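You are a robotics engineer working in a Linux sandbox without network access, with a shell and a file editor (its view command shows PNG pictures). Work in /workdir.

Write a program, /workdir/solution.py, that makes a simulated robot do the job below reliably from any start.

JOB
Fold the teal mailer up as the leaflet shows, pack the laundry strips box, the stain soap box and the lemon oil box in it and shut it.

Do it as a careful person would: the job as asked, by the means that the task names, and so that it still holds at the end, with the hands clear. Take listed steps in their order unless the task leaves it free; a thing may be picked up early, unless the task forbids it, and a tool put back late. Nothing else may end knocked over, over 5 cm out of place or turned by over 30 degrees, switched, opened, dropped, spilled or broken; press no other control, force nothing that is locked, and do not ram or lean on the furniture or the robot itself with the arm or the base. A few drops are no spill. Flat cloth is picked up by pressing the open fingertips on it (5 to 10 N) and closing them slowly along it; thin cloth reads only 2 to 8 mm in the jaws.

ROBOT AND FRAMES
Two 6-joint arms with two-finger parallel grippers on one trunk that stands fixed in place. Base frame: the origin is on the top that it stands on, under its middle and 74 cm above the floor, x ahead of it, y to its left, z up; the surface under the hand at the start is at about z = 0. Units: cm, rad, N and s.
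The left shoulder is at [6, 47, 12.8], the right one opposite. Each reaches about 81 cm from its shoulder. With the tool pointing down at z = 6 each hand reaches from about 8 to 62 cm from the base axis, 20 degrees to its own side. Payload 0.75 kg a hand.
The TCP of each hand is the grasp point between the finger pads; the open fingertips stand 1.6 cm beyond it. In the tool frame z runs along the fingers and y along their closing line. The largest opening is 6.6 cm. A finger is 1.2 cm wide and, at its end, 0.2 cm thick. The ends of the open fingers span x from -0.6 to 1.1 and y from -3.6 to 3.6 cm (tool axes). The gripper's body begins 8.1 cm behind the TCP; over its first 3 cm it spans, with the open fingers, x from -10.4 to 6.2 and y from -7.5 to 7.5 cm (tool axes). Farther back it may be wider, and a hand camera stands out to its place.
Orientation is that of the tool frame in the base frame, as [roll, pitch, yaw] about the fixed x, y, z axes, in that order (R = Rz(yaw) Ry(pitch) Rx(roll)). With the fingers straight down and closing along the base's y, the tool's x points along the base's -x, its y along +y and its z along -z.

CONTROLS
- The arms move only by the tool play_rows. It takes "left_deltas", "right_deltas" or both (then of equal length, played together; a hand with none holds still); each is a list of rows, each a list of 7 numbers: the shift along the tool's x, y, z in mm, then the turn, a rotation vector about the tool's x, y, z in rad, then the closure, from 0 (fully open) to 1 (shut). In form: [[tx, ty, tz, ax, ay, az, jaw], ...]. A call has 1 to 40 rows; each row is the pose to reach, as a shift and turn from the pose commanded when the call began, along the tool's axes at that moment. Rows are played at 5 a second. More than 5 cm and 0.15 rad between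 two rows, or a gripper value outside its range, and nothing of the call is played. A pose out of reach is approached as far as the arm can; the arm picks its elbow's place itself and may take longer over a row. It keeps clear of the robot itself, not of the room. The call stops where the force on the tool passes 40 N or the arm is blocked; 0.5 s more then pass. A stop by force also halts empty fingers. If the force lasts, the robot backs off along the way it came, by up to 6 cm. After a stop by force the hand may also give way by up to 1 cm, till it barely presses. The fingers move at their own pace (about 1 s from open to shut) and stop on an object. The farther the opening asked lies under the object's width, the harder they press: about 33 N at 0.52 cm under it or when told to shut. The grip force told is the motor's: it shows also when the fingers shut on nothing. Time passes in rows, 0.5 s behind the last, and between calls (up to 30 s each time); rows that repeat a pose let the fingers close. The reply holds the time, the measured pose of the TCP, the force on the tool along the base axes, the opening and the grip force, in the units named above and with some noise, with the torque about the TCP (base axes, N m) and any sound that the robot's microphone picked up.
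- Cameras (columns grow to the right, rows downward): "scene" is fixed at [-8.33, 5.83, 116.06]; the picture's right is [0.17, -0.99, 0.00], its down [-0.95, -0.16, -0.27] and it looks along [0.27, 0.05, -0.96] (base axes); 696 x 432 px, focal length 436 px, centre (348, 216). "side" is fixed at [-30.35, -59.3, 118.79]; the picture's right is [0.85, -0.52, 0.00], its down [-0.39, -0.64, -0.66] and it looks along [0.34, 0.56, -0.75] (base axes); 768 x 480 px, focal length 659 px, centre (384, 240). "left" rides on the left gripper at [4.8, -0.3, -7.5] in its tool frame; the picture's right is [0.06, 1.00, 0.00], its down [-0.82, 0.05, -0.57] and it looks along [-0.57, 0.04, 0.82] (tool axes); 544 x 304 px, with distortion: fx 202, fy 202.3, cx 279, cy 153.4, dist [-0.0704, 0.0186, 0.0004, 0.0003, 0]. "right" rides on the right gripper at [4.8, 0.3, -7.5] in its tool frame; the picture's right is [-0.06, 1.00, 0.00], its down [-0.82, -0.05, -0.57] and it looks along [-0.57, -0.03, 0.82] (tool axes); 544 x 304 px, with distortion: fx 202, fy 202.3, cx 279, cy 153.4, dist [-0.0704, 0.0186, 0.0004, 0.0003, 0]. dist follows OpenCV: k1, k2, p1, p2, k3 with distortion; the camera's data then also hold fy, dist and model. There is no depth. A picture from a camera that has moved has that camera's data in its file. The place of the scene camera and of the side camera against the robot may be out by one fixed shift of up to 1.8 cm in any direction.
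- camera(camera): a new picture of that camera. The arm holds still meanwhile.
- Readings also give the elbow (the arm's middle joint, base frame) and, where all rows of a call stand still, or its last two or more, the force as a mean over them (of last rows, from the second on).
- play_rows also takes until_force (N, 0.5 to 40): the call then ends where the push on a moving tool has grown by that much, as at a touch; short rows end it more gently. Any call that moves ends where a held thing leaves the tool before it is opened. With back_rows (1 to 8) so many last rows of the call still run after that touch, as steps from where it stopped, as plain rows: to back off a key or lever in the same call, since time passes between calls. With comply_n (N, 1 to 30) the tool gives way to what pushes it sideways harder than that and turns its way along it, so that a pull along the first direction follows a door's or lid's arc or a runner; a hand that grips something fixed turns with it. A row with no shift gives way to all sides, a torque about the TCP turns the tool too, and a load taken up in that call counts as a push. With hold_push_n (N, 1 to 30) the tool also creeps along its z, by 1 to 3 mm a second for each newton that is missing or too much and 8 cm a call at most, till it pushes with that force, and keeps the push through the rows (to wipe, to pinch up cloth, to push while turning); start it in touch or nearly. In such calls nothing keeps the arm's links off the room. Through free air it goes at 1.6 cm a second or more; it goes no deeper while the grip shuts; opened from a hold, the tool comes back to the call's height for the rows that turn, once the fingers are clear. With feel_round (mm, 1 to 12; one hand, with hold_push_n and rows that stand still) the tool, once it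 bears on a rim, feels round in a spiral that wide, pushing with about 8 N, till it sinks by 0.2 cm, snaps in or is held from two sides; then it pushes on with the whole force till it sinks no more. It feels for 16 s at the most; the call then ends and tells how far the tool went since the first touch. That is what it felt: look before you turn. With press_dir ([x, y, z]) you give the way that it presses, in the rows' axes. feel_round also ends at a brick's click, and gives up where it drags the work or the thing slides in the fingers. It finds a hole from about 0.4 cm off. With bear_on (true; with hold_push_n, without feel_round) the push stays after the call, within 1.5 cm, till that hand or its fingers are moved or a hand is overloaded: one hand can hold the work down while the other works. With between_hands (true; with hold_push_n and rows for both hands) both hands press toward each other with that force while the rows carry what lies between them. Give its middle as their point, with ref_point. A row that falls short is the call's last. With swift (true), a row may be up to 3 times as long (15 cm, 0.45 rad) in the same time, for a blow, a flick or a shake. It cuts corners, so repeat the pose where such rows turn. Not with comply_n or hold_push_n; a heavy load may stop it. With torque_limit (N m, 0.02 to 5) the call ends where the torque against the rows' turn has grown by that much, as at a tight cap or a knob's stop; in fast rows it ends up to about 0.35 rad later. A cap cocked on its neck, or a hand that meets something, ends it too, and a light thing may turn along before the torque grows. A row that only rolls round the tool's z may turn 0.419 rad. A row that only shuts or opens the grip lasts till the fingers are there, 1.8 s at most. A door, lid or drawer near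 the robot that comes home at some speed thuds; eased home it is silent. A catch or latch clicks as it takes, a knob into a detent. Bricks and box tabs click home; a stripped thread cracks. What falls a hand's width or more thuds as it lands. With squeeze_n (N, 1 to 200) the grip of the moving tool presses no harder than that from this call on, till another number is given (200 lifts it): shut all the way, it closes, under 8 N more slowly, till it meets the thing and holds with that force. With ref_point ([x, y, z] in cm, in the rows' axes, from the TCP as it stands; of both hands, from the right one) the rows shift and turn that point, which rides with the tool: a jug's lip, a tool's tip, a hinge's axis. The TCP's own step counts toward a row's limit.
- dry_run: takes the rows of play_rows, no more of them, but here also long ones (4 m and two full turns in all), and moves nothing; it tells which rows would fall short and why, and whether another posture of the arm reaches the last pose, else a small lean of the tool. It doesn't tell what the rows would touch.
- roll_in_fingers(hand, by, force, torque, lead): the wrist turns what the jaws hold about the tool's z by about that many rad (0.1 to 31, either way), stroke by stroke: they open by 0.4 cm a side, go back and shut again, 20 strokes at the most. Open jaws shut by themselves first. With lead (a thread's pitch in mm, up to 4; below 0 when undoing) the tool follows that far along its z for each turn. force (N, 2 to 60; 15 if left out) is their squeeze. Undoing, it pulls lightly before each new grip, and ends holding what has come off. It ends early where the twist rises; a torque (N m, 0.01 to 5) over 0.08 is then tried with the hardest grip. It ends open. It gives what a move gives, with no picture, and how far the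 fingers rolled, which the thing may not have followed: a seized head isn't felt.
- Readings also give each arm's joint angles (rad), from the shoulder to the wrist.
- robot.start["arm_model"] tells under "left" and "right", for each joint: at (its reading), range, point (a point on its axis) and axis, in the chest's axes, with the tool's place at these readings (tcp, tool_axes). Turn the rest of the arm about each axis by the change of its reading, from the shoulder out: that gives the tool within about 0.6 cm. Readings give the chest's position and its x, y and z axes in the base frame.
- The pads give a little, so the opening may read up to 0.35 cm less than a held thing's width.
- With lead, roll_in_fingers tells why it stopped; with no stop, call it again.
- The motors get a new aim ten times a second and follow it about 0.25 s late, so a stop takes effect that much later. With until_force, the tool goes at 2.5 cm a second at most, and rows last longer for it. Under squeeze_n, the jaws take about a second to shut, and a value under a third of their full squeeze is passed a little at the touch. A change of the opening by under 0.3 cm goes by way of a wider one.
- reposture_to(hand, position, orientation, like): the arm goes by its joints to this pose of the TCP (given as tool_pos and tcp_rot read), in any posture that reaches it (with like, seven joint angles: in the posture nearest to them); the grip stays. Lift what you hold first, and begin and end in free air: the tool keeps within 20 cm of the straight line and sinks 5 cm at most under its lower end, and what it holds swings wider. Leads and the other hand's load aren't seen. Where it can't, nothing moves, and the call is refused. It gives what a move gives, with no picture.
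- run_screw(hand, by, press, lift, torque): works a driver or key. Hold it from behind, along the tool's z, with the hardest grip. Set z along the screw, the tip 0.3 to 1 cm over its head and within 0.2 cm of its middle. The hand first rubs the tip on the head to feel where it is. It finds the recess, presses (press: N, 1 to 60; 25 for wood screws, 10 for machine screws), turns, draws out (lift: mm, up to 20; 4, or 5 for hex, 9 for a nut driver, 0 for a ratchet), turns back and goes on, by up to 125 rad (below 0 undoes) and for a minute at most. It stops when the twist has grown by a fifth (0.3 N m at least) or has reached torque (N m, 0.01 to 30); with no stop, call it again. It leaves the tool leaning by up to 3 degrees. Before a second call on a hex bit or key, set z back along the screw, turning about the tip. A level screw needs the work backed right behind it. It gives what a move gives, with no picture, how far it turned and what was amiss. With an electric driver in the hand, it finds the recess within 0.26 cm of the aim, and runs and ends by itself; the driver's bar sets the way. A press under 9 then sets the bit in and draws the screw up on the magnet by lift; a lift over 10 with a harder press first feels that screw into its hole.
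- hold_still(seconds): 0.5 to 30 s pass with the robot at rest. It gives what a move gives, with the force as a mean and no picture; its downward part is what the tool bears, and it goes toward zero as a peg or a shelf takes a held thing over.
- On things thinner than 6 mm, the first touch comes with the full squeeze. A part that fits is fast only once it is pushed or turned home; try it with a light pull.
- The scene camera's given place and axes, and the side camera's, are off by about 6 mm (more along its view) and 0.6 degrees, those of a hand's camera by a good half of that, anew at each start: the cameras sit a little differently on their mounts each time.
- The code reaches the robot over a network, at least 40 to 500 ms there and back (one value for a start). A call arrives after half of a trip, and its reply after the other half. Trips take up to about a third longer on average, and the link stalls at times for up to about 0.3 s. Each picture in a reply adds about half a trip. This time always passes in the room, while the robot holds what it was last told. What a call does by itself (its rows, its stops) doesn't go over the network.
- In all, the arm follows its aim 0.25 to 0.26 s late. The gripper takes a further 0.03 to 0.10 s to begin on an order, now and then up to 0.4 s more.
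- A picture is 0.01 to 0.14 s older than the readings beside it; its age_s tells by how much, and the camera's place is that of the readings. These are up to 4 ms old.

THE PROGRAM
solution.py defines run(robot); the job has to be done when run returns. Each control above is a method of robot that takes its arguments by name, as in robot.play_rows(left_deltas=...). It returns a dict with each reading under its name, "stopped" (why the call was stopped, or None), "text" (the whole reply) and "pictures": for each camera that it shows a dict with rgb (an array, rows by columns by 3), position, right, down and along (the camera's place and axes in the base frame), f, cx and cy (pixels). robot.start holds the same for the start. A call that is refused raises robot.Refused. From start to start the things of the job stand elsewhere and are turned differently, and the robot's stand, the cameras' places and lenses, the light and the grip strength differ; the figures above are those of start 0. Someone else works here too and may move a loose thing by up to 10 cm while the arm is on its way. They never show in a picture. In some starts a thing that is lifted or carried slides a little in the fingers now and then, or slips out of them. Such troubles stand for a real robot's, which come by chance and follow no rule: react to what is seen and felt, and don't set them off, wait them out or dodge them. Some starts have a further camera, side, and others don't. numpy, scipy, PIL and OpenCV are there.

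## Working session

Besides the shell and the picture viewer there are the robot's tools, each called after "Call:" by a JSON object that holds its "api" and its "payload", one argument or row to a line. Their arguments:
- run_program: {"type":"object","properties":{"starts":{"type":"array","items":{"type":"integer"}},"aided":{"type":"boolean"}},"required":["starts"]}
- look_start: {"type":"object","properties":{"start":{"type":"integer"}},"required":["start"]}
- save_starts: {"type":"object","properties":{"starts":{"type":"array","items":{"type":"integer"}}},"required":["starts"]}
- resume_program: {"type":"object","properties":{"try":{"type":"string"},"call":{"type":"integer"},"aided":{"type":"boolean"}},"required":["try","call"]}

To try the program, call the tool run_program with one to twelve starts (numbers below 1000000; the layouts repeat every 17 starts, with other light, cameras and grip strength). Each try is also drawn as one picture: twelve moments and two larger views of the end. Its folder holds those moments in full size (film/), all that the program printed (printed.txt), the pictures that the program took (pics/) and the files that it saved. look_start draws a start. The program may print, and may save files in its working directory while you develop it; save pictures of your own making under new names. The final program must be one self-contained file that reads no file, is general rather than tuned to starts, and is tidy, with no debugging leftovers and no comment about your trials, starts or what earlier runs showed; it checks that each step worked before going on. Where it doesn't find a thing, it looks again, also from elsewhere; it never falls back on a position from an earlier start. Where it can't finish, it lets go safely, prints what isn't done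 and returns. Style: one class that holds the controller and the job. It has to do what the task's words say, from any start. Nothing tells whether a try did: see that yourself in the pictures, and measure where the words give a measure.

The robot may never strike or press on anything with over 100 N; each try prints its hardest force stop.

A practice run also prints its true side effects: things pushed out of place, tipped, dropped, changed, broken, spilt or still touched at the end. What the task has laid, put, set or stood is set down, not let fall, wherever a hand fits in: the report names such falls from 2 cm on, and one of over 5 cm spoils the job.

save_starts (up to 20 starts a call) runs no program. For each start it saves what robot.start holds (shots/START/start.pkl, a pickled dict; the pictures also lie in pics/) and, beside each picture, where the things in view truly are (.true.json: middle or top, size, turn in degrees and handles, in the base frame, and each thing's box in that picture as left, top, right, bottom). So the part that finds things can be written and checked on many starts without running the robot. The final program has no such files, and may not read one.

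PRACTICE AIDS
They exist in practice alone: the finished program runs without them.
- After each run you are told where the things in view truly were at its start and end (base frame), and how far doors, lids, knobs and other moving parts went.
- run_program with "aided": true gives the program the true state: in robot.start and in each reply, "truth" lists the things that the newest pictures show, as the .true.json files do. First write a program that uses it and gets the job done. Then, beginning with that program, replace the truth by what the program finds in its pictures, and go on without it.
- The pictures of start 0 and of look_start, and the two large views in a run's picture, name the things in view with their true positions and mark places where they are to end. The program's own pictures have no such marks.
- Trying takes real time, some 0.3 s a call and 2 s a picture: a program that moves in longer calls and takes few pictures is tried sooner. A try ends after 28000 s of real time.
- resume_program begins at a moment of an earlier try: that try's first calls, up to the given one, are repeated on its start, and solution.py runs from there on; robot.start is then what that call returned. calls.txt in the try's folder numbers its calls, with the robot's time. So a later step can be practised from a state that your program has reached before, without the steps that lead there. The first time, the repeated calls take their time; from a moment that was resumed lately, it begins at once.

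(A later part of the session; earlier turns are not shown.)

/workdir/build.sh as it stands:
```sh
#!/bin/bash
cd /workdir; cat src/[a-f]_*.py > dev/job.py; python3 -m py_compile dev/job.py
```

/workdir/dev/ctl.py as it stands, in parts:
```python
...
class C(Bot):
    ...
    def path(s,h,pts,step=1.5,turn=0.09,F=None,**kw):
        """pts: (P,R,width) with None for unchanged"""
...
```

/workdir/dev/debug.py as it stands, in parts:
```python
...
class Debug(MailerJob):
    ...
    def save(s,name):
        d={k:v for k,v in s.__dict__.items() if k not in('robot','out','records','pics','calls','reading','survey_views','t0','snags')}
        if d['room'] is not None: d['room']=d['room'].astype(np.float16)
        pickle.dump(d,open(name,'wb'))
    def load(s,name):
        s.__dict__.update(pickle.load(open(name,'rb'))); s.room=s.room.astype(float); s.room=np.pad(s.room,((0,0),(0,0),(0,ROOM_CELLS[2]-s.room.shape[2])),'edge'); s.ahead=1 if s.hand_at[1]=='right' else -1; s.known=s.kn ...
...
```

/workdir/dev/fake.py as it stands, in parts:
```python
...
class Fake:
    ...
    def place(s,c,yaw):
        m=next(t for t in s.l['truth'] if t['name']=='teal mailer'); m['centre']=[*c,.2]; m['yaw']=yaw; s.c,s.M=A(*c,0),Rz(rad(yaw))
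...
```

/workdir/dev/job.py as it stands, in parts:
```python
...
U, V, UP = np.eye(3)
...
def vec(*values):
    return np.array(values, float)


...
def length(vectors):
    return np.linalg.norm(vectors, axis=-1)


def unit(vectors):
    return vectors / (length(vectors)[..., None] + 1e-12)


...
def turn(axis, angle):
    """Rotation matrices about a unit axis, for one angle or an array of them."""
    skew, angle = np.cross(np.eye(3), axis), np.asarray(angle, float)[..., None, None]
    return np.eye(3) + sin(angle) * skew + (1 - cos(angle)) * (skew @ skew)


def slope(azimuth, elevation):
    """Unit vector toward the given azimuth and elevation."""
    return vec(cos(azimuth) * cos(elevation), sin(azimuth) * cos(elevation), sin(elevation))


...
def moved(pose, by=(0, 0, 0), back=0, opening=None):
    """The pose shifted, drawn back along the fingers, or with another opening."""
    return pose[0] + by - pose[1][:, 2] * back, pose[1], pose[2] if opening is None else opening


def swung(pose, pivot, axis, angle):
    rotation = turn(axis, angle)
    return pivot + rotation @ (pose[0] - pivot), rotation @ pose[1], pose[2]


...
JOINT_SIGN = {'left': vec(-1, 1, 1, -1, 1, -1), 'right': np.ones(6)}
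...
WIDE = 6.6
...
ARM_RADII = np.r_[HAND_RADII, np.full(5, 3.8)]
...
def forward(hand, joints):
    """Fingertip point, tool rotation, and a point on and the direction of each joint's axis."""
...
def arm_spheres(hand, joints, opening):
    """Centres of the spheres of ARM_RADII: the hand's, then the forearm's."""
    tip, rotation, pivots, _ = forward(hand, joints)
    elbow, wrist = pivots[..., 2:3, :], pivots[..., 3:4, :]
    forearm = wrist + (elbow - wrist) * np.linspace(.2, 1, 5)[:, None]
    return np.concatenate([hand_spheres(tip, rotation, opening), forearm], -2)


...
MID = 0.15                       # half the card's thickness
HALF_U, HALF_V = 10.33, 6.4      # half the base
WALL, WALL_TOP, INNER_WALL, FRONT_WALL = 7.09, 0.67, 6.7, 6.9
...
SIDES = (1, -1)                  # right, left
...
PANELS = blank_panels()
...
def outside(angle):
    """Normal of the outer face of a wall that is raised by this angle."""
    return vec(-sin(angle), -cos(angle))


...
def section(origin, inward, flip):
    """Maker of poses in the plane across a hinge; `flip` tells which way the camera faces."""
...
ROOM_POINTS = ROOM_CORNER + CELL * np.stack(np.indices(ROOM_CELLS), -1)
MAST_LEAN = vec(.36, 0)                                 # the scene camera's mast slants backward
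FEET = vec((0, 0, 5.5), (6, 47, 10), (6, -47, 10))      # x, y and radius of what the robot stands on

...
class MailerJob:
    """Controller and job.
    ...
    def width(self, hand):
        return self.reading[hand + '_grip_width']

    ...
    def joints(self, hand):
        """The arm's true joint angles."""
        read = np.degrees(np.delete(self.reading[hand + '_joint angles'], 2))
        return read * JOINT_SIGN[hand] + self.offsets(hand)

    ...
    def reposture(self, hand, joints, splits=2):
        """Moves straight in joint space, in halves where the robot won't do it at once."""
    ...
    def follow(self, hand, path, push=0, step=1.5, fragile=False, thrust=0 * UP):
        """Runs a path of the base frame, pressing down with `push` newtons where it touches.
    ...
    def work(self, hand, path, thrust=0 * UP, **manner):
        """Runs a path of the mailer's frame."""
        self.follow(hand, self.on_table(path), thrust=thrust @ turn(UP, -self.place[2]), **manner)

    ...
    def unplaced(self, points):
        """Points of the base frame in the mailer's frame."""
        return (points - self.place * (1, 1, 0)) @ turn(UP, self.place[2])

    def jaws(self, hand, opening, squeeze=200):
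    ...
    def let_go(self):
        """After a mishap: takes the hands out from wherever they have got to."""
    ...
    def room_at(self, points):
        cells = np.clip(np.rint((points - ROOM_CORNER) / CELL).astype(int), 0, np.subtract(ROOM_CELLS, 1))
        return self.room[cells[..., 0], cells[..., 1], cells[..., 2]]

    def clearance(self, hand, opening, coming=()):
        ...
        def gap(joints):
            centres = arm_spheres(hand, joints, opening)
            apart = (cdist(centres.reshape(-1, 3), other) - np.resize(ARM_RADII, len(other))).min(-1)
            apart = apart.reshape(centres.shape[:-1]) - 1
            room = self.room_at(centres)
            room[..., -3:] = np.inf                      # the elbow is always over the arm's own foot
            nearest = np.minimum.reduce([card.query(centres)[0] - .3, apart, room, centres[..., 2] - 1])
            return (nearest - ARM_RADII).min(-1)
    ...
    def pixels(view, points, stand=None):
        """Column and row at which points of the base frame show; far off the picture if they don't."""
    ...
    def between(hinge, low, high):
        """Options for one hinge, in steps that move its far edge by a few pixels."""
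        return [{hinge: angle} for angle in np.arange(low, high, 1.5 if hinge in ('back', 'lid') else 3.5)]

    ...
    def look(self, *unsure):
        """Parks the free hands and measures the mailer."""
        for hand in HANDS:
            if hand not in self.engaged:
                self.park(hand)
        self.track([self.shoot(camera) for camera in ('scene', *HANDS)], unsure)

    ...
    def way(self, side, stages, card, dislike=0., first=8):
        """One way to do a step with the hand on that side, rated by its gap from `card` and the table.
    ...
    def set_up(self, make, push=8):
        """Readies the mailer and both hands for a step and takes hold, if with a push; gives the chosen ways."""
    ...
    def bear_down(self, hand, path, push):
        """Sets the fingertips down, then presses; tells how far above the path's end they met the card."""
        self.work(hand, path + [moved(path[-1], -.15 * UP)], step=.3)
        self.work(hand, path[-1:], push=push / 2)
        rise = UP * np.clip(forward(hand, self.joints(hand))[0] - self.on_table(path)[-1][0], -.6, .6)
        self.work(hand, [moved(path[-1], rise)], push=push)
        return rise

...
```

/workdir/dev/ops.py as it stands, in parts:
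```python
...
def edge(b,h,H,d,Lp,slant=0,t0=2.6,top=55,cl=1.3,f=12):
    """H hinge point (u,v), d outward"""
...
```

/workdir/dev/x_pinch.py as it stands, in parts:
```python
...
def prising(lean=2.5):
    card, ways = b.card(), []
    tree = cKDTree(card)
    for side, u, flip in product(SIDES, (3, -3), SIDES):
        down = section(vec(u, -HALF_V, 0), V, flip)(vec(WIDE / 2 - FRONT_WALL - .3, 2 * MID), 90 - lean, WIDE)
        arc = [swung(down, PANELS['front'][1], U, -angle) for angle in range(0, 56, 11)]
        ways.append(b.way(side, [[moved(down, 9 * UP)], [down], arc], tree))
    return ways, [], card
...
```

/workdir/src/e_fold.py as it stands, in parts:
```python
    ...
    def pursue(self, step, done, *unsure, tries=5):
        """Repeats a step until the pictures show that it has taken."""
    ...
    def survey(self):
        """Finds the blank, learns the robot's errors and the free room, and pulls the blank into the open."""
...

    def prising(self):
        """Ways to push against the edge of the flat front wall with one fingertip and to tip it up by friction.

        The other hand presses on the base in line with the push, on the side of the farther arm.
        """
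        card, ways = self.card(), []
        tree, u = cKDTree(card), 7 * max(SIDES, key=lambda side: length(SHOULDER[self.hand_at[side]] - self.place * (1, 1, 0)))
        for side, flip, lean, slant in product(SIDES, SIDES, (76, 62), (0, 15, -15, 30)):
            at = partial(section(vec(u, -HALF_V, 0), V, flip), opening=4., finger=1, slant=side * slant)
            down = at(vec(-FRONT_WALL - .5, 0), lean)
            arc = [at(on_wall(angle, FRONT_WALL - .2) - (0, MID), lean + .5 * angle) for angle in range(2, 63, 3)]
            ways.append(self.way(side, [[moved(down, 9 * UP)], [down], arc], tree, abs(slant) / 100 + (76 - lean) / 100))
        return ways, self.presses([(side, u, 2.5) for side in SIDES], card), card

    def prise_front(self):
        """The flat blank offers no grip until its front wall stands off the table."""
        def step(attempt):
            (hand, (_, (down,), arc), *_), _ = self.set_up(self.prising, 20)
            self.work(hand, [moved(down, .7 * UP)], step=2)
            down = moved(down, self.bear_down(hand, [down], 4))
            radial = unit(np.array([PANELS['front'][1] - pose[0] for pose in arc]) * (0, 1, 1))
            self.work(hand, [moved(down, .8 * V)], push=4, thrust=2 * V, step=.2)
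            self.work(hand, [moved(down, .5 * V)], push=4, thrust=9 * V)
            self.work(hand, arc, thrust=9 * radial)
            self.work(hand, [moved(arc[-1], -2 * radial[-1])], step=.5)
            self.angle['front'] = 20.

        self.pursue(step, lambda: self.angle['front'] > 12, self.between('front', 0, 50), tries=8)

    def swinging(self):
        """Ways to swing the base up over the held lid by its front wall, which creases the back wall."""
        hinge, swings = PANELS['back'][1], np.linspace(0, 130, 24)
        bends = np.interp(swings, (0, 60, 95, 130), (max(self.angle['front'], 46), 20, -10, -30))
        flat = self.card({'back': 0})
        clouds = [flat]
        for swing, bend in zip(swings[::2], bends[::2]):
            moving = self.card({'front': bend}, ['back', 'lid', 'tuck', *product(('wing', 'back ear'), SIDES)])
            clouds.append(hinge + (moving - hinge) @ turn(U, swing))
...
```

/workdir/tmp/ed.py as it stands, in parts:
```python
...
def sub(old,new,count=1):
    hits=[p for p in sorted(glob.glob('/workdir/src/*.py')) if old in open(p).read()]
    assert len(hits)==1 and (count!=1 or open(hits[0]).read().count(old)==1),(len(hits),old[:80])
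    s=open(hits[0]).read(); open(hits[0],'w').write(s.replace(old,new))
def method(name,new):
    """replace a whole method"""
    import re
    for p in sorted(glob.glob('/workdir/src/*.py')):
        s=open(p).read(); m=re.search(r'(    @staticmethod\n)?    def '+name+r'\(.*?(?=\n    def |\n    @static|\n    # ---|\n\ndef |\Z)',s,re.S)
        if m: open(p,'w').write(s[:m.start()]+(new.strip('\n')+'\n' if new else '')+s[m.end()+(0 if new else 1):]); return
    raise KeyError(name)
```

```bash
cd /workdir; cat tmp/ed.py; cat > tmp/p.py <<'E'
from ed import *
method('prising','''    def prising(self):
        """Ways to pinch the flat front wall between its edge and its face and to tip it up.

        At first the hand leans, so that only its outer finger comes down, on the table beside the edge.
        """
        card, ways = self.card(), []
        tree = cKDTree(card)
        for side, u, flip in product(SIDES, (3, -3), SIDES):
            down = section(vec(u, -HALF_V, 0), V, flip)(vec(-FRONT_WALL - .6, 0), 85, WIDE, 1)
            arc = [swung(down, PANELS['front'][1], U, -angle) for angle in range(0, 61, 12)]
            ways.append(self.way(side, [[moved(down, 9 * UP)], [down], arc], tree))
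        return ways, [], card

    def span_front(self, hand, down, push, squeeze=18):
        """Pinches the flat front wall with the inner finger close to the crease, where it hinders least.

        The outer finger nudges the edge; then the hand rocks on it till the wrist feels the inner one bear.
        """
        def felt():
            return self.reading[hand + '_wrist_torque'] @ slope(self.place[2], 0)

        self.work(hand, [moved(down, .7 * UP)], step=2)
        pose = moved(down, self.bear_down(hand, [down], 4))
        self.work(hand, [moved(pose, .05 * UP), moved(pose, (0, 1.4, .05))], step=.2)
        pose = moved(pose, V * (self.unplaced(forward(hand, self.joints(hand))[0]) - pose[0]))
        self.work(hand, [pose], push=push)
        toe, unloaded = pose[0] + WIDE / 2 * vec(0, *outside(85)), felt()
        for tilt in np.arange(1, 6, .3):
            grip = swung(pose, toe, U, -tilt)
            self.work(hand, [grip], push=push)
            if felt() - unloaded > .035 * push:
                break
        self.jaws(hand, 5, squeeze=squeeze)
        if self.width(hand) < 6:
            raise InterruptedError('the front wall was not pinched')
        return moved(grip, opening=5.)
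''')
method('prise_front','''    def prise_front(self):
        """The flat blank offers no grip until its front wall stands off the table."""
        def step(_):
            (hand, (_, (down,), _), *_), = self.set_up(self.prising)
            grip = self.span_front(hand, down, 23)
            hinge = vec(0, grip[0][1] - self.width(hand) / 2 + FRONT_WALL, MID)
            arc = [swung(grip, hinge, U, -angle) for angle in (1, 2, 3, 4.5, *range(6, 58, 3))]
            self.work(hand, arc, push=23)
            self.work(hand, [moved(pose, .1 * UP) for pose in arc[:11:-1]])
            self.angle['front'] = 20.
            self.jaws(hand, WIDE)

        self.pursue(step, lambda: self.angle['front'] > 12, self.between('front', 0, 50), tries=8)
''')
E
cd tmp && python p.py && cd .. && ./build.sh; awk '/== 0 /,/== 1 /' runs/074_start4/log.txt | cut -c1-220; ls runs/074_start4/film
```

```text
import glob
def sub(old,new,count=1):
    hits=[p for p in sorted(glob.glob('/workdir/src/*.py')) if old in open(p).read()]
    assert len(hits)==1 and (count!=1 or open(hits[0]).read().count(old)==1),(len(hits),old[:80])
    s=open(hits[0]).read(); open(hits[0],'w').write(s.replace(old,new))
def method(name,new):
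    """replace a whole method"""
    import re
    for p in sorted(glob.glob('/workdir/src/*.py')):
        s=open(p).read(); m=re.search(r'(    @staticmethod\n)?    def '+name+r'\(.*?(?=\n    def |\n    @static|\n    # ---|\n\ndef |\Z)',s,re.S)
        if m: open(p,'w').write(s[:m.start()]+(new.strip('\n')+'\n' if new else '')+s[m.end()+(0 if new else 1):]); return
    raise KeyError(name)
0 == 0 find the blank and pull it into the open  cpu 0
21 calib 1477 0.25 10.2,23.1,-63 off -0.2,0.0,-1 
21   L [ 0.27  0.28  0.05  0.36 -0.51 -1.88 -0.06 -0.1   0.28 -0.03 -0.57 -0.06] 
    R [ 0.7   0.25 -0.28 -1.62 -0.85 -0.94 -0.25  0.04  0.46  0.05 -0.07 -0.05] 
    S [-1.15  0.4  -0.28 -0.02 -0.4   0.27]
21   plan [ 28.5   15.   -63.42] c0.3 left#12/24 m2.8 r0.7 right#133/150 m1.2 r0.4
23   REFUSED reposture_to it found no way there; nothing moved
25   REFUSED reposture_to it found no way there; nothing moved
27   REFUSED reposture_to it found no way there; nothing moved
34  glance 10.2,23.1,-63 off -0.2,0.0,-1 
35      l [-5.9  2.   1.4] err [0.09 0.04 0.1 ] r [-0.1 -0.2 -0.1] F [-0.  1.  2.] w 0.0 g 15.7 F= 0.0 [10.0, 23.1, 0.2] -64.0
36      l [-5.9  2.   0.7] err [ 0.13 -0.04  0.51] r [-0.3 -0.3  0.1] F [-2.  5. 26.] w 0.0 g 16.0 F= 0.0 [10.0, 23.1, 0.2] -64.0
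37      l [-6.   1.9  0.7] err [ 0.04 -0.05  0.37] r [-0.4 -0.1  0.1] F [ 1.  2. 17.] w 0.0 g 15.7 F= 0.0 [10.0, 23.1, 0.2] -64.0
38      l [-6.   1.9  0.7] err [ 0.05 -0.06 -0.  ] r [ 0.  -0.1  0.3] F [3. 0. 2.] w 0.0 g 16.4 F= 0.0 [10.0, 23.1, 0.2] -64.0
38    hold l [-6.   2.   0.3] [-0.38 -0.32 -0.87] w 0.0 F [ 2. -3.  2.]
39      l [ 9.3 14.5  0.6] err [-0.12 -0.31 -0.08] r [-0.4  0.1 -0.6] F [-8. -4. 10.] w 0.0 g 15.6 F= 0.1 [21.7, 17.5, 0.2] -69.0
40      l [-6.   1.7  0.6] err [ 0.08  0.03 -0.04] r [-0.1 -0.1 -0.2] F [4. 1. 2.] w 0.0 g 15.9 F= 0.1 [21.7, 17.5, 0.2] -69.0
41      l [-3.1  4.2  8. ] err [-0.11 -0.   -0.05] r [ 0.   0.  -0.3] F [-4. -2.  0.] w 0.0 g 16.0 F= 0.1 [21.7, 17.5, 0.2] -69.0
43   tight transit right -0.6
44   STOP reposture_to stopped (right hand): the arm was blocked (hand on the robot's body); the commanded pose is now the measured o []
44 Starting the step afresh: stopped (right hand): the arm was blocked (hand on the robot's body); the commanded pose is now the measured one
51 look 21.9,17.5,-68 off -0.2,-0.0,-1 
51   plan stay c0.1 left#12/24 m2.8 r0.6 right#121/150 m1.2 r0.4
69   tight transit right -1.7
74   tight transit right -1.9
83 calib 1966 0.27 21.8,17.5,-69 off -0.1,-0.0,-0 
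83   L [ 0.07  0.3  -0.04  0.37 -0.47 -1.87 -0.04 -0.17  0.34 -0.13 -0.61 -0.05] 
    R [ 0.73  0.03 -0.05 -1.59 -0.9  -0.57 -0.28  0.    0.52 -0.09 -0.   -0.02] 
    S [-1.39  0.48 -0.37  0.   -0.39 -0.07]
83   box laundry strips scene [ 17.2 -22.8 123.    2.5] 0.68 off [-0.1 -0.4  0.   0. ]
83   box stain soap scene [ 24.8 -18.  124.    2.6] 0.95 off [-0.1 -0.2 -1.   0. ]
83   box lemon oil scene [ 32.  -13.2 124.    2.6] 0.88 off [-0.2 -0.3 -1.   0. ]
86 look 21.8,17.5,-69 off -0.1,0.0,-0 
86 == 1 lift the front wall off the table  cpu 15
00_0s.png
01_32s.png
02_73s.png
03_112s.png
04_153s.png
05_204s.png
06_287s.png
07_354s.png
08_415s.png
09_474s.png
10_534s.png
11_581s.png
```

View /workdir/runs/074_start4/film.png

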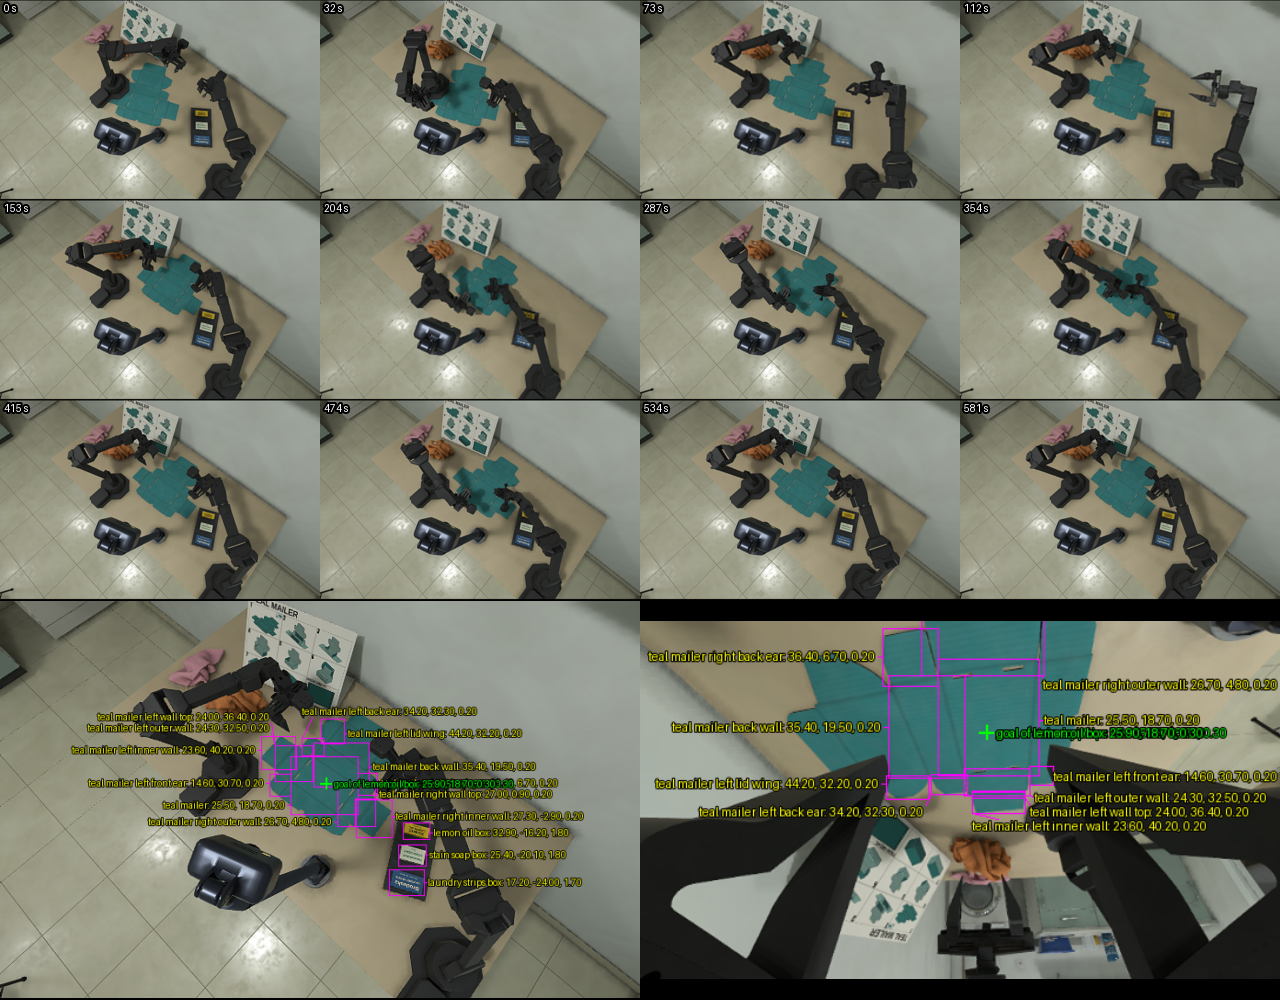

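```bash
cd /workdir; sed -n 20,48p runs/074_start4/calls.txt | cut -c1-260; cat > tmp/j.py <<'E'
import sys,pickle; sys.path.insert(0,'/workdir/dev')
from job import *
np.set_printoptions(precision=0,suppress=True,linewidth=170)
_,_,calls=pickle.load(open(f'/workdir/runs/{sys.argv[1]}/records.pkl','rb')); h=sys.argv[2]
for c in calls:
    if int(sys.argv[3])<=c['n']<=int(sys.argv[4]):
        q=np.degrees(np.delete(c['reading'][h+'_joint angles'],2))*JOINT_SIGN[h]; t,R,p,_=forward(h,q)
        print(c['n'],c['control'],'aim',c['aim'][h],'q',q,'tip',t,'wrist',p[3],'z',R[:,2]*10,c['reading'].get('stopped'),vec(*c['reading'][h+'_force']))
E
python tmp/j.py 074_start4 right 18 48 | cut -c1-250; grep -h "robot's body\|blocked" runs/0[67]*/log.txt | cut -c1-140 | sort | uniq -c | head -20
```

```text
20 31.1 s camera
21 31.5 s camera
22 37.1 s reposture_to
23 40.1 s reposture_to
24 42.1 s reposture_to
25 43.4 s reposture_to
26 45.4 s reposture_to
27 46.5 s reposture_to
28 48.5 s play_rows
29 48.8 s camera
30 49.2 s camera
31 49.5 s camera
32 52.1 s play_rows
33 53.9 s play_rows
34 54.8 s play_rows
35 55.8 s play_rows
36 60.4 s play_rows
37 61.3 s play_rows
38 63.1 s play_rows
39 65.1 s reposture_to
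40 67.1 s play_rows
41 69.1 s reposture_to
42 70.1 s reposture_to
43 71.2 s reposture_to
44 73.3 s reposture_to
45 74.6 s reposture_to
46 74.8 s camera
47 75.2 s camera
48 75.6 s camera
19 reposture_to aim [ 73.  28.  45.  11.  89. -31.] q [ 73.  29.  45.  10.  90. -31.] tip [19.  6. 24.] wrist [20. -1. 45.] z [-1.  3. -9.] None [2. 7. 2.]
22 reposture_to aim [82. 31. 51.  3. 78. -8.] q [82. 31. 52.  4. 79. -7.] tip [13. 10. 19.] wrist [13.  3. 39.] z [-0.  3. -9.] None [1. 0. 3.]
24 reposture_to aim [82. 31. 51.  3. 78. -8.] q [82. 31. 52.  4. 79. -7.] tip [13. 10. 19.] wrist [13.  3. 39.] z [-0.  3. -9.] None [-0.  0.  2.]
26 reposture_to aim [82. 31. 51.  3. 78. -8.] q [82. 31. 52.  4. 79. -7.] tip [13. 10. 19.] wrist [13.  3. 39.] z [-0.  3. -9.] None [1. 0. 2.]
28 reposture_to aim [82. 31. 51.  3. 78. -8.] q [82. 31. 52.  4. 79. -7.] tip [13. 10. 19.] wrist [13.  3. 39.] z [-0.  3. -9.] None [-1.  0.  2.]
29 reposture_to aim [82. 31. 51.  3. 78. -8.] q [82. 31. 52.  4. 79. -7.] tip [13. 10. 19.] wrist [13.  3. 39.] z [-0.  3. -9.] None [-1.  1.  1.]
30 reposture_to aim [82. 31. 51.  3. 78. -8.] q [82. 31. 52.  4. 79. -7.] tip [13. 10. 19.] wrist [13.  3. 39.] z [-0.  3. -9.] None [0. 0. 0.]
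31 play_rows aim [82. 31. 51.  3. 78. -8.] q [82. 31. 52.  4. 79. -7.] tip [13. 10. 19.] wrist [13.  3. 39.] z [-0.  3. -9.] None [ 0. -0.  1.]
35 play_rows aim [82. 31. 51.  3. 78. -8.] q [82. 31. 52.  4. 79. -7.] tip [13. 10. 19.] wrist [13.  3. 39.] z [-0.  3. -9.] None [-0. -1.  1.]
36 play_rows aim [82. 31. 51.  3. 78. -8.] q [82. 31. 52.  4. 79. -7.] tip [13. 10. 19.] wrist [13.  3. 39.] z [-0.  3. -9.] None [-0.  0.  1.]
37 play_rows aim [82. 31. 51.  3. 78. -8.] q [82. 31. 52.  4. 79. -7.] tip [13. 10. 19.] wrist [13.  3. 39.] z [-0.  3. -9.] None [ 0. -2.  0.]
38 play_rows aim [82. 31. 51.  3. 78. -8.] q [82. 31. 52.  4. 79. -7.] tip [13. 10. 19.] wrist [13.  3. 39.] z [-0.  3. -9.] None [-0. -1.  0.]
39 play_rows aim [82. 31. 51.  3. 78. -8.] q [82. 31. 52.  4. 78. -7.] tip [13. 10. 19.] wrist [13.  3. 39.] z [-0.  3. -9.] None [ 0. -0.  0.]
40 play_rows aim [82. 31. 51.  3. 78. -8.] q [82. 31. 52.  4. 78. -7.] tip [13. 10. 19.] wrist [13.  3. 39.] z [-0.  3. -9.] None [ 0. -0.  0.]
41 play_rows aim [82. 31. 51.  3. 78. -8.] q [82. 31. 52.  4. 78. -7.] tip [13. 10. 19.] wrist [13.  3. 39.] z [-0.  3. -9.] None [-0. -2.  1.]
42 reposture_to aim [82. 31. 51.  3. 78. -8.] q [82. 31. 52.  4. 78. -7.] tip [13. 10. 19.] wrist [13.  3. 39.] z [-0.  3. -9.] None [ 0. -0.  0.]
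43 play_rows aim [82. 31. 51.  3. 78. -8.] q [82. 31. 52.  4. 78. -7.] tip [13. 10. 18.] wrist [13.  3. 39.] z [-0.  3. -9.] None [-0. -1.  0.]
44 reposture_to aim [102.  10.  35.  -4.  54. -41.] q [ 98.  13.  38.  -2.  58. -37.] tip [-1.  9. 53.] wrist [  1. -12.  60.] z [-1.  9. -3.] stopped (right hand): the arm was blocked (hand on the robot's body); the commanded pose is now the measure
45 reposture_to aim [ 99.  13.  38.  -4.  57. -38.] q [ 98.  13.  38.  -2.  58. -36.] tip [-1.  9. 53.] wrist [  1. -12.  60.] z [-1.  9. -3.] None [ 2. -3. -5.]
46 reposture_to aim [100.   9.  40.  -8.  53. -29.] q [ 99.  11.  41.  -6.  54. -31.] tip [-1.  9. 53.] wrist [  1. -12.  59.] z [-1. 10. -3.] None [-0. 16.  2.]
47 reposture_to aim [46.  7. 56. 29. 92.  9.] q [45.  7. 56. 30. 93. 10.] tip [29. -8. 38.] wrist [ 32. -21.  56.] z [-1.  6. -8.] None [ 1. -0. -0.]
48 reposture_to aim [48. 24. 55. 27. 91.  1.] q [48. 24. 55. 29. 92.  2.] tip [32. -3. 25.] wrist [ 38. -12.  43.] z [-3.  4. -9.] None [-4. -4. -3.]
      1 151   STOP play_rows a pose was out of reach ["row 6 (row 6: the arm would meet the robot's body; short by 0.1 cm and 0.105 rad)"]
      1 44   STOP reposture_to stopped (right hand): the arm was blocked (hand on the robot's body); the commanded pose is now the measured o []
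      1 44 Starting the step afresh: stopped (right hand): the arm was blocked (hand on the robot's body); the commanded pose is now the measured on
```

```bash
cd /workdir; cat > tmp/m.py <<'E'
import sys,pickle; sys.path.insert(0,'/workdir/dev')
from job import *
import json,glob
np.set_printoptions(precision=1,suppress=True,linewidth=170)
S=arm_spheres('right',vec(98,13,38,-2,58,-37),6.6)
for c,r in zip(S,ARM_RADII):
    if c[0]-r<0: print(c,r)
ims=[]
for st in (4,0,1,2,3,5,6,7,8):
    try: s=pickle.load(open(f'shots/{st}/start.pkl','rb'))
    except Exception as e: continue
    if 'side' not in s['pictures']: continue
    p=s['pictures']['side']; im=p['rgb'][...,::-1].copy(); v={'picture':p}; stand=vec(*p['position']),np.column_stack([p[k] for k in('right','down','along')])
    z=np.arange(0,110,10.)
    for pts,col in((np.c_[0*z,0*z,z],(0,0,255)),(np.c_[-.36*np.maximum(z-10,0),0*z,z],(0,255,0))):
        for q in MailerJob.pixels(v,pts,stand): cv2.circle(im,(int(q[0]),int(q[1])),3,col,-1)
    print(st,p['position'],s['pictures']['scene']['position']); ims.append(im)
    if len(ims)==4: break
cv2.imwrite('tmp/a.png',np.vstack([np.hstack(ims[:2]),np.hstack(ims[2:4])]))
E
python tmp/m.py
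```

```text
[-3.7  7.5 50.7] 0.5
[-3.9  6.  50.9] 0.8
[-3.9  4.6 51.3] 1.1
[-3.9  2.9 51.6] 1.4
[-3.9  1.  52.2] 1.7
[-5.7 -2.1 63.6] 3.0
[-3.  -3.5 60.8] 1.8
[-0.5 -3.3 57.5] 3.3
[-0.  -7.5 59. ] 3.3
[  1.  -11.5  59.6] 3.6
[ 1.3  0.1 58. ] 1.4
[-2.6 -1.4 54.9] 1.4
[-4.1 -1.9 53.7] 1.4
[-5.7 -2.5 52.6] 1.4
[-1.  -1.8 53. ] 1.4
[-2.5 -2.4 51.8] 1.4
[-4.  -3.  50.6] 1.4
[  1.7 -16.1  55.8] 3.8
[  2.3 -20.7  52. ] 3.8
[  3.  -25.3  48.2] 3.8
[  3.6 -30.   44.5] 3.8
4 [-55.2 -91.3 132.4] [ -9.1 -11.7 109.2]
0 [-30.4 -59.3 118.8] [ -8.3   5.8 116.1]
1 [ 35.8 -85.7 101. ] [ 47.4  30.8 100.9]
2 [ -9.1 -35.  102.9] [-10.7  24.7 120.4]
```

View /workdir/tmp/a.png

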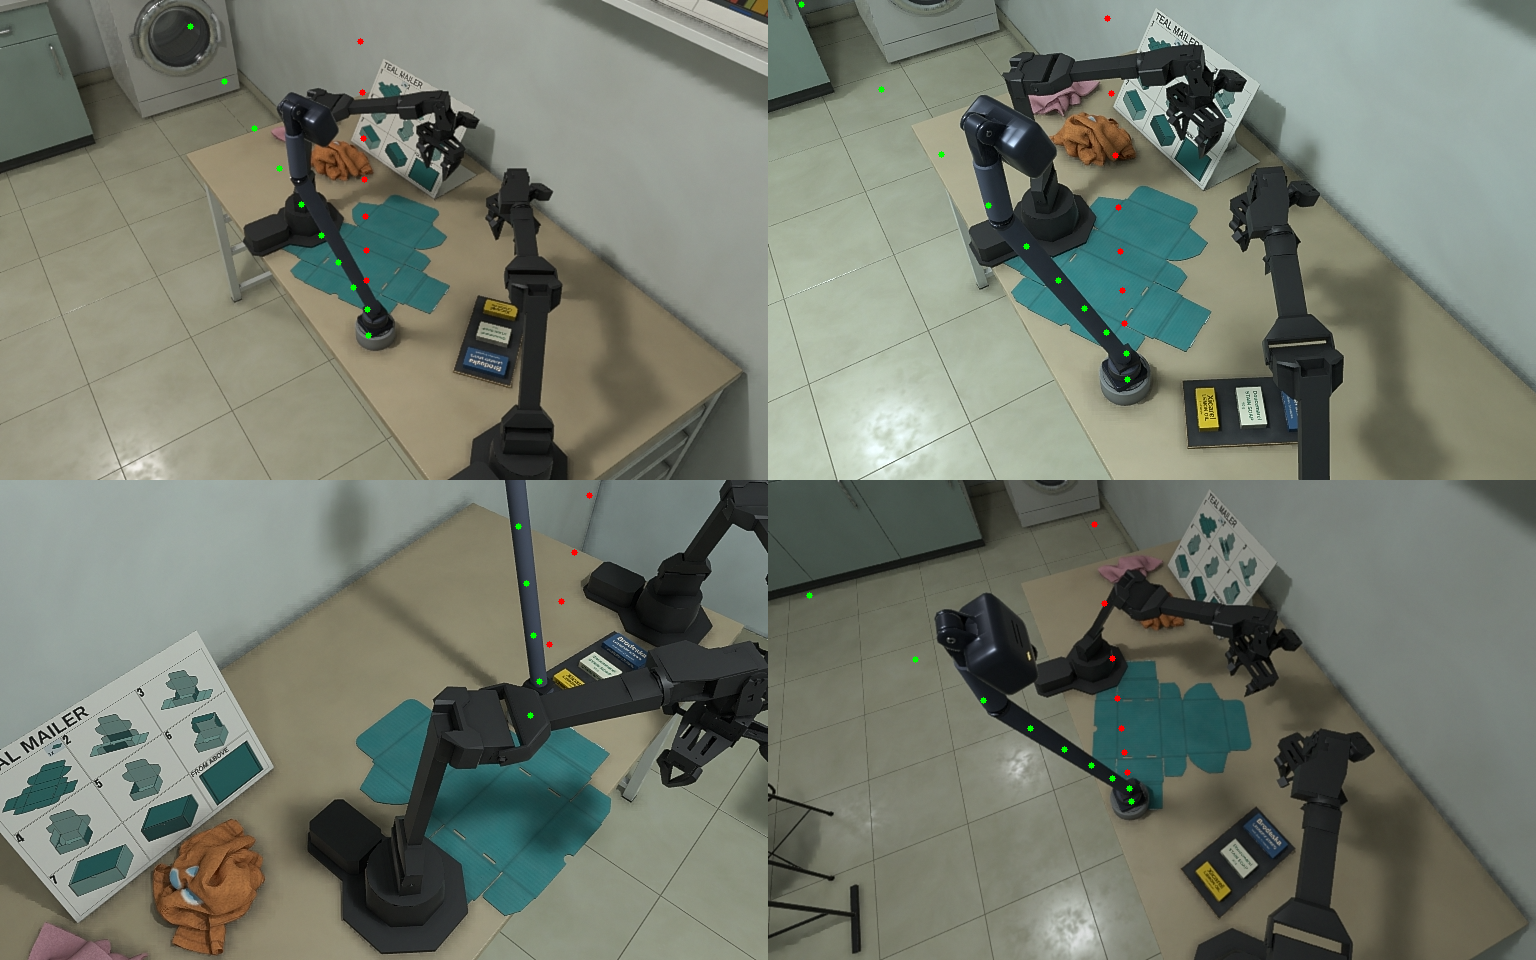

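```bash
cd /workdir; cat > tmp/m.py <<'E'
import sys,pickle; sys.path.insert(0,'/workdir/dev')
from job import *
np.set_printoptions(precision=1,suppress=True,linewidth=170)
for name,px in (('head',{4:(318,120),0:(257,145),2:(232,160)}),('neck',{4:(290,105),0:(215,112),2:(185,140)}),('bend',{4:(300,188),0:(232,225),2:(222,222)})):
    A=np.zeros((3,3)); B=np.zeros(3)
    for st,(c,r) in px.items():
        p=pickle.load(open(f'shots/{st}/start.pkl','rb'))['pictures']['side']
        d=unit(vec(*p['along'])+vec(*p['right'])*(c-p['cx'])/p['f']+vec(*p['down'])*(r-p['cy'])/p['f']); M=np.eye(3)-np.outer(d,d); A+=M; B+=M@vec(*p['position'])
    print(name,np.linalg.solve(A,B))
E
python tmp/m.py
```

```text
head [-12.5  -3.7  71.1]
neck [-15.9  -1.4  74.2]
bend [-16.9  -1.4  57.8]
```

```bash
cd /workdir; cat > tmp/p.py <<'E'
from ed import *
sub('''MAST_LEAN = vec(.36, 0)                                 # the scene camera's mast slants backward
''','''MAST_LEAN = vec(.36, 0)                                 # the robot's mast slants backward
HEAD_AT, HEAD_RADIUS = vec(-13, 0, 68), 11              # and carries a head
''')
sub('''            room = self.room_at(centres)
''','''            room = np.minimum(self.room_at(centres), length(centres - HEAD_AT) - HEAD_RADIUS)
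''')
E
cd tmp && python p.py && cd .. && ./build.sh; cat > dev/x_pinch.py <<'E'
if not CFG.get('load'): b.survey(); b.save('cp01.pkl'); b.log('== 1')
(hand,(_,(down,),arc),*_),=b.set_up(b.prising)
def F(): return b.T['teal mailer front wall']['now']
def tp(): m=b.T['teal mailer']; return vec(*m['centre'][:2],m['yaw'])
def st():
    M=turn(UP,b.place[2]); f=vec(*b.reading[hand+'_force'])@M; t=vec(*b.reading[hand+'_wrist_torque'])@M
    return f"[{F():.1f} w{b.width(hand):.2f} g{b.reading[hand+'_gripper_force']:.0f} f{f[2]:.0f} t{t[0]:.1f}]"
off=b.place-tp()
for N,squeeze in CFG['trials']:
  try:
    b.place=tp()+off; out=[]; p0=tp(); b.work(hand,[moved(down,2*UP)],step=2)
    grip=b.span_front(hand,down,N,squeeze); out.append(st()); pushed=(tp()-p0)[:2]@turn(UP,b.place[2])[:2,1]
    hinge = vec(0, grip[0][1] - b.width(hand) / 2 + FRONT_WALL, MID)
    b.work(hand,[swung(grip,hinge,U,-a) for a in (1,2,3,4.5,6,9,12,15)],push=N); out.append(st())
    b.work(hand,[swung(grip,hinge,U,-a) for a in (10,5,1)],push=N/3)
    b.log(N,squeeze,f'pushed {pushed:.2f} lean {np.degrees(np.arcsin(grip[1][1,2])):.1f}',*out)
  except InterruptedError as e: b.log(N,squeeze,'Error',str(e)[:70],st()); b.reposture(hand,b.joints(hand))
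  b.follow(hand,[moved(b.pose(hand),.3*UP)]); b.jaws(hand,WIDE); b.follow(hand,[moved(b.pose(hand),back=2)])
b.let_go(); b.look(); b.prise_front()
E
echo '{"exp":"/workdir/dev/x_pinch.py","last":1,"trials":[[23,18],[23,14],[23,22],[23,26],[17,18],[17,22]]}' > dev/cfg.json
```

```text
(no output)
```

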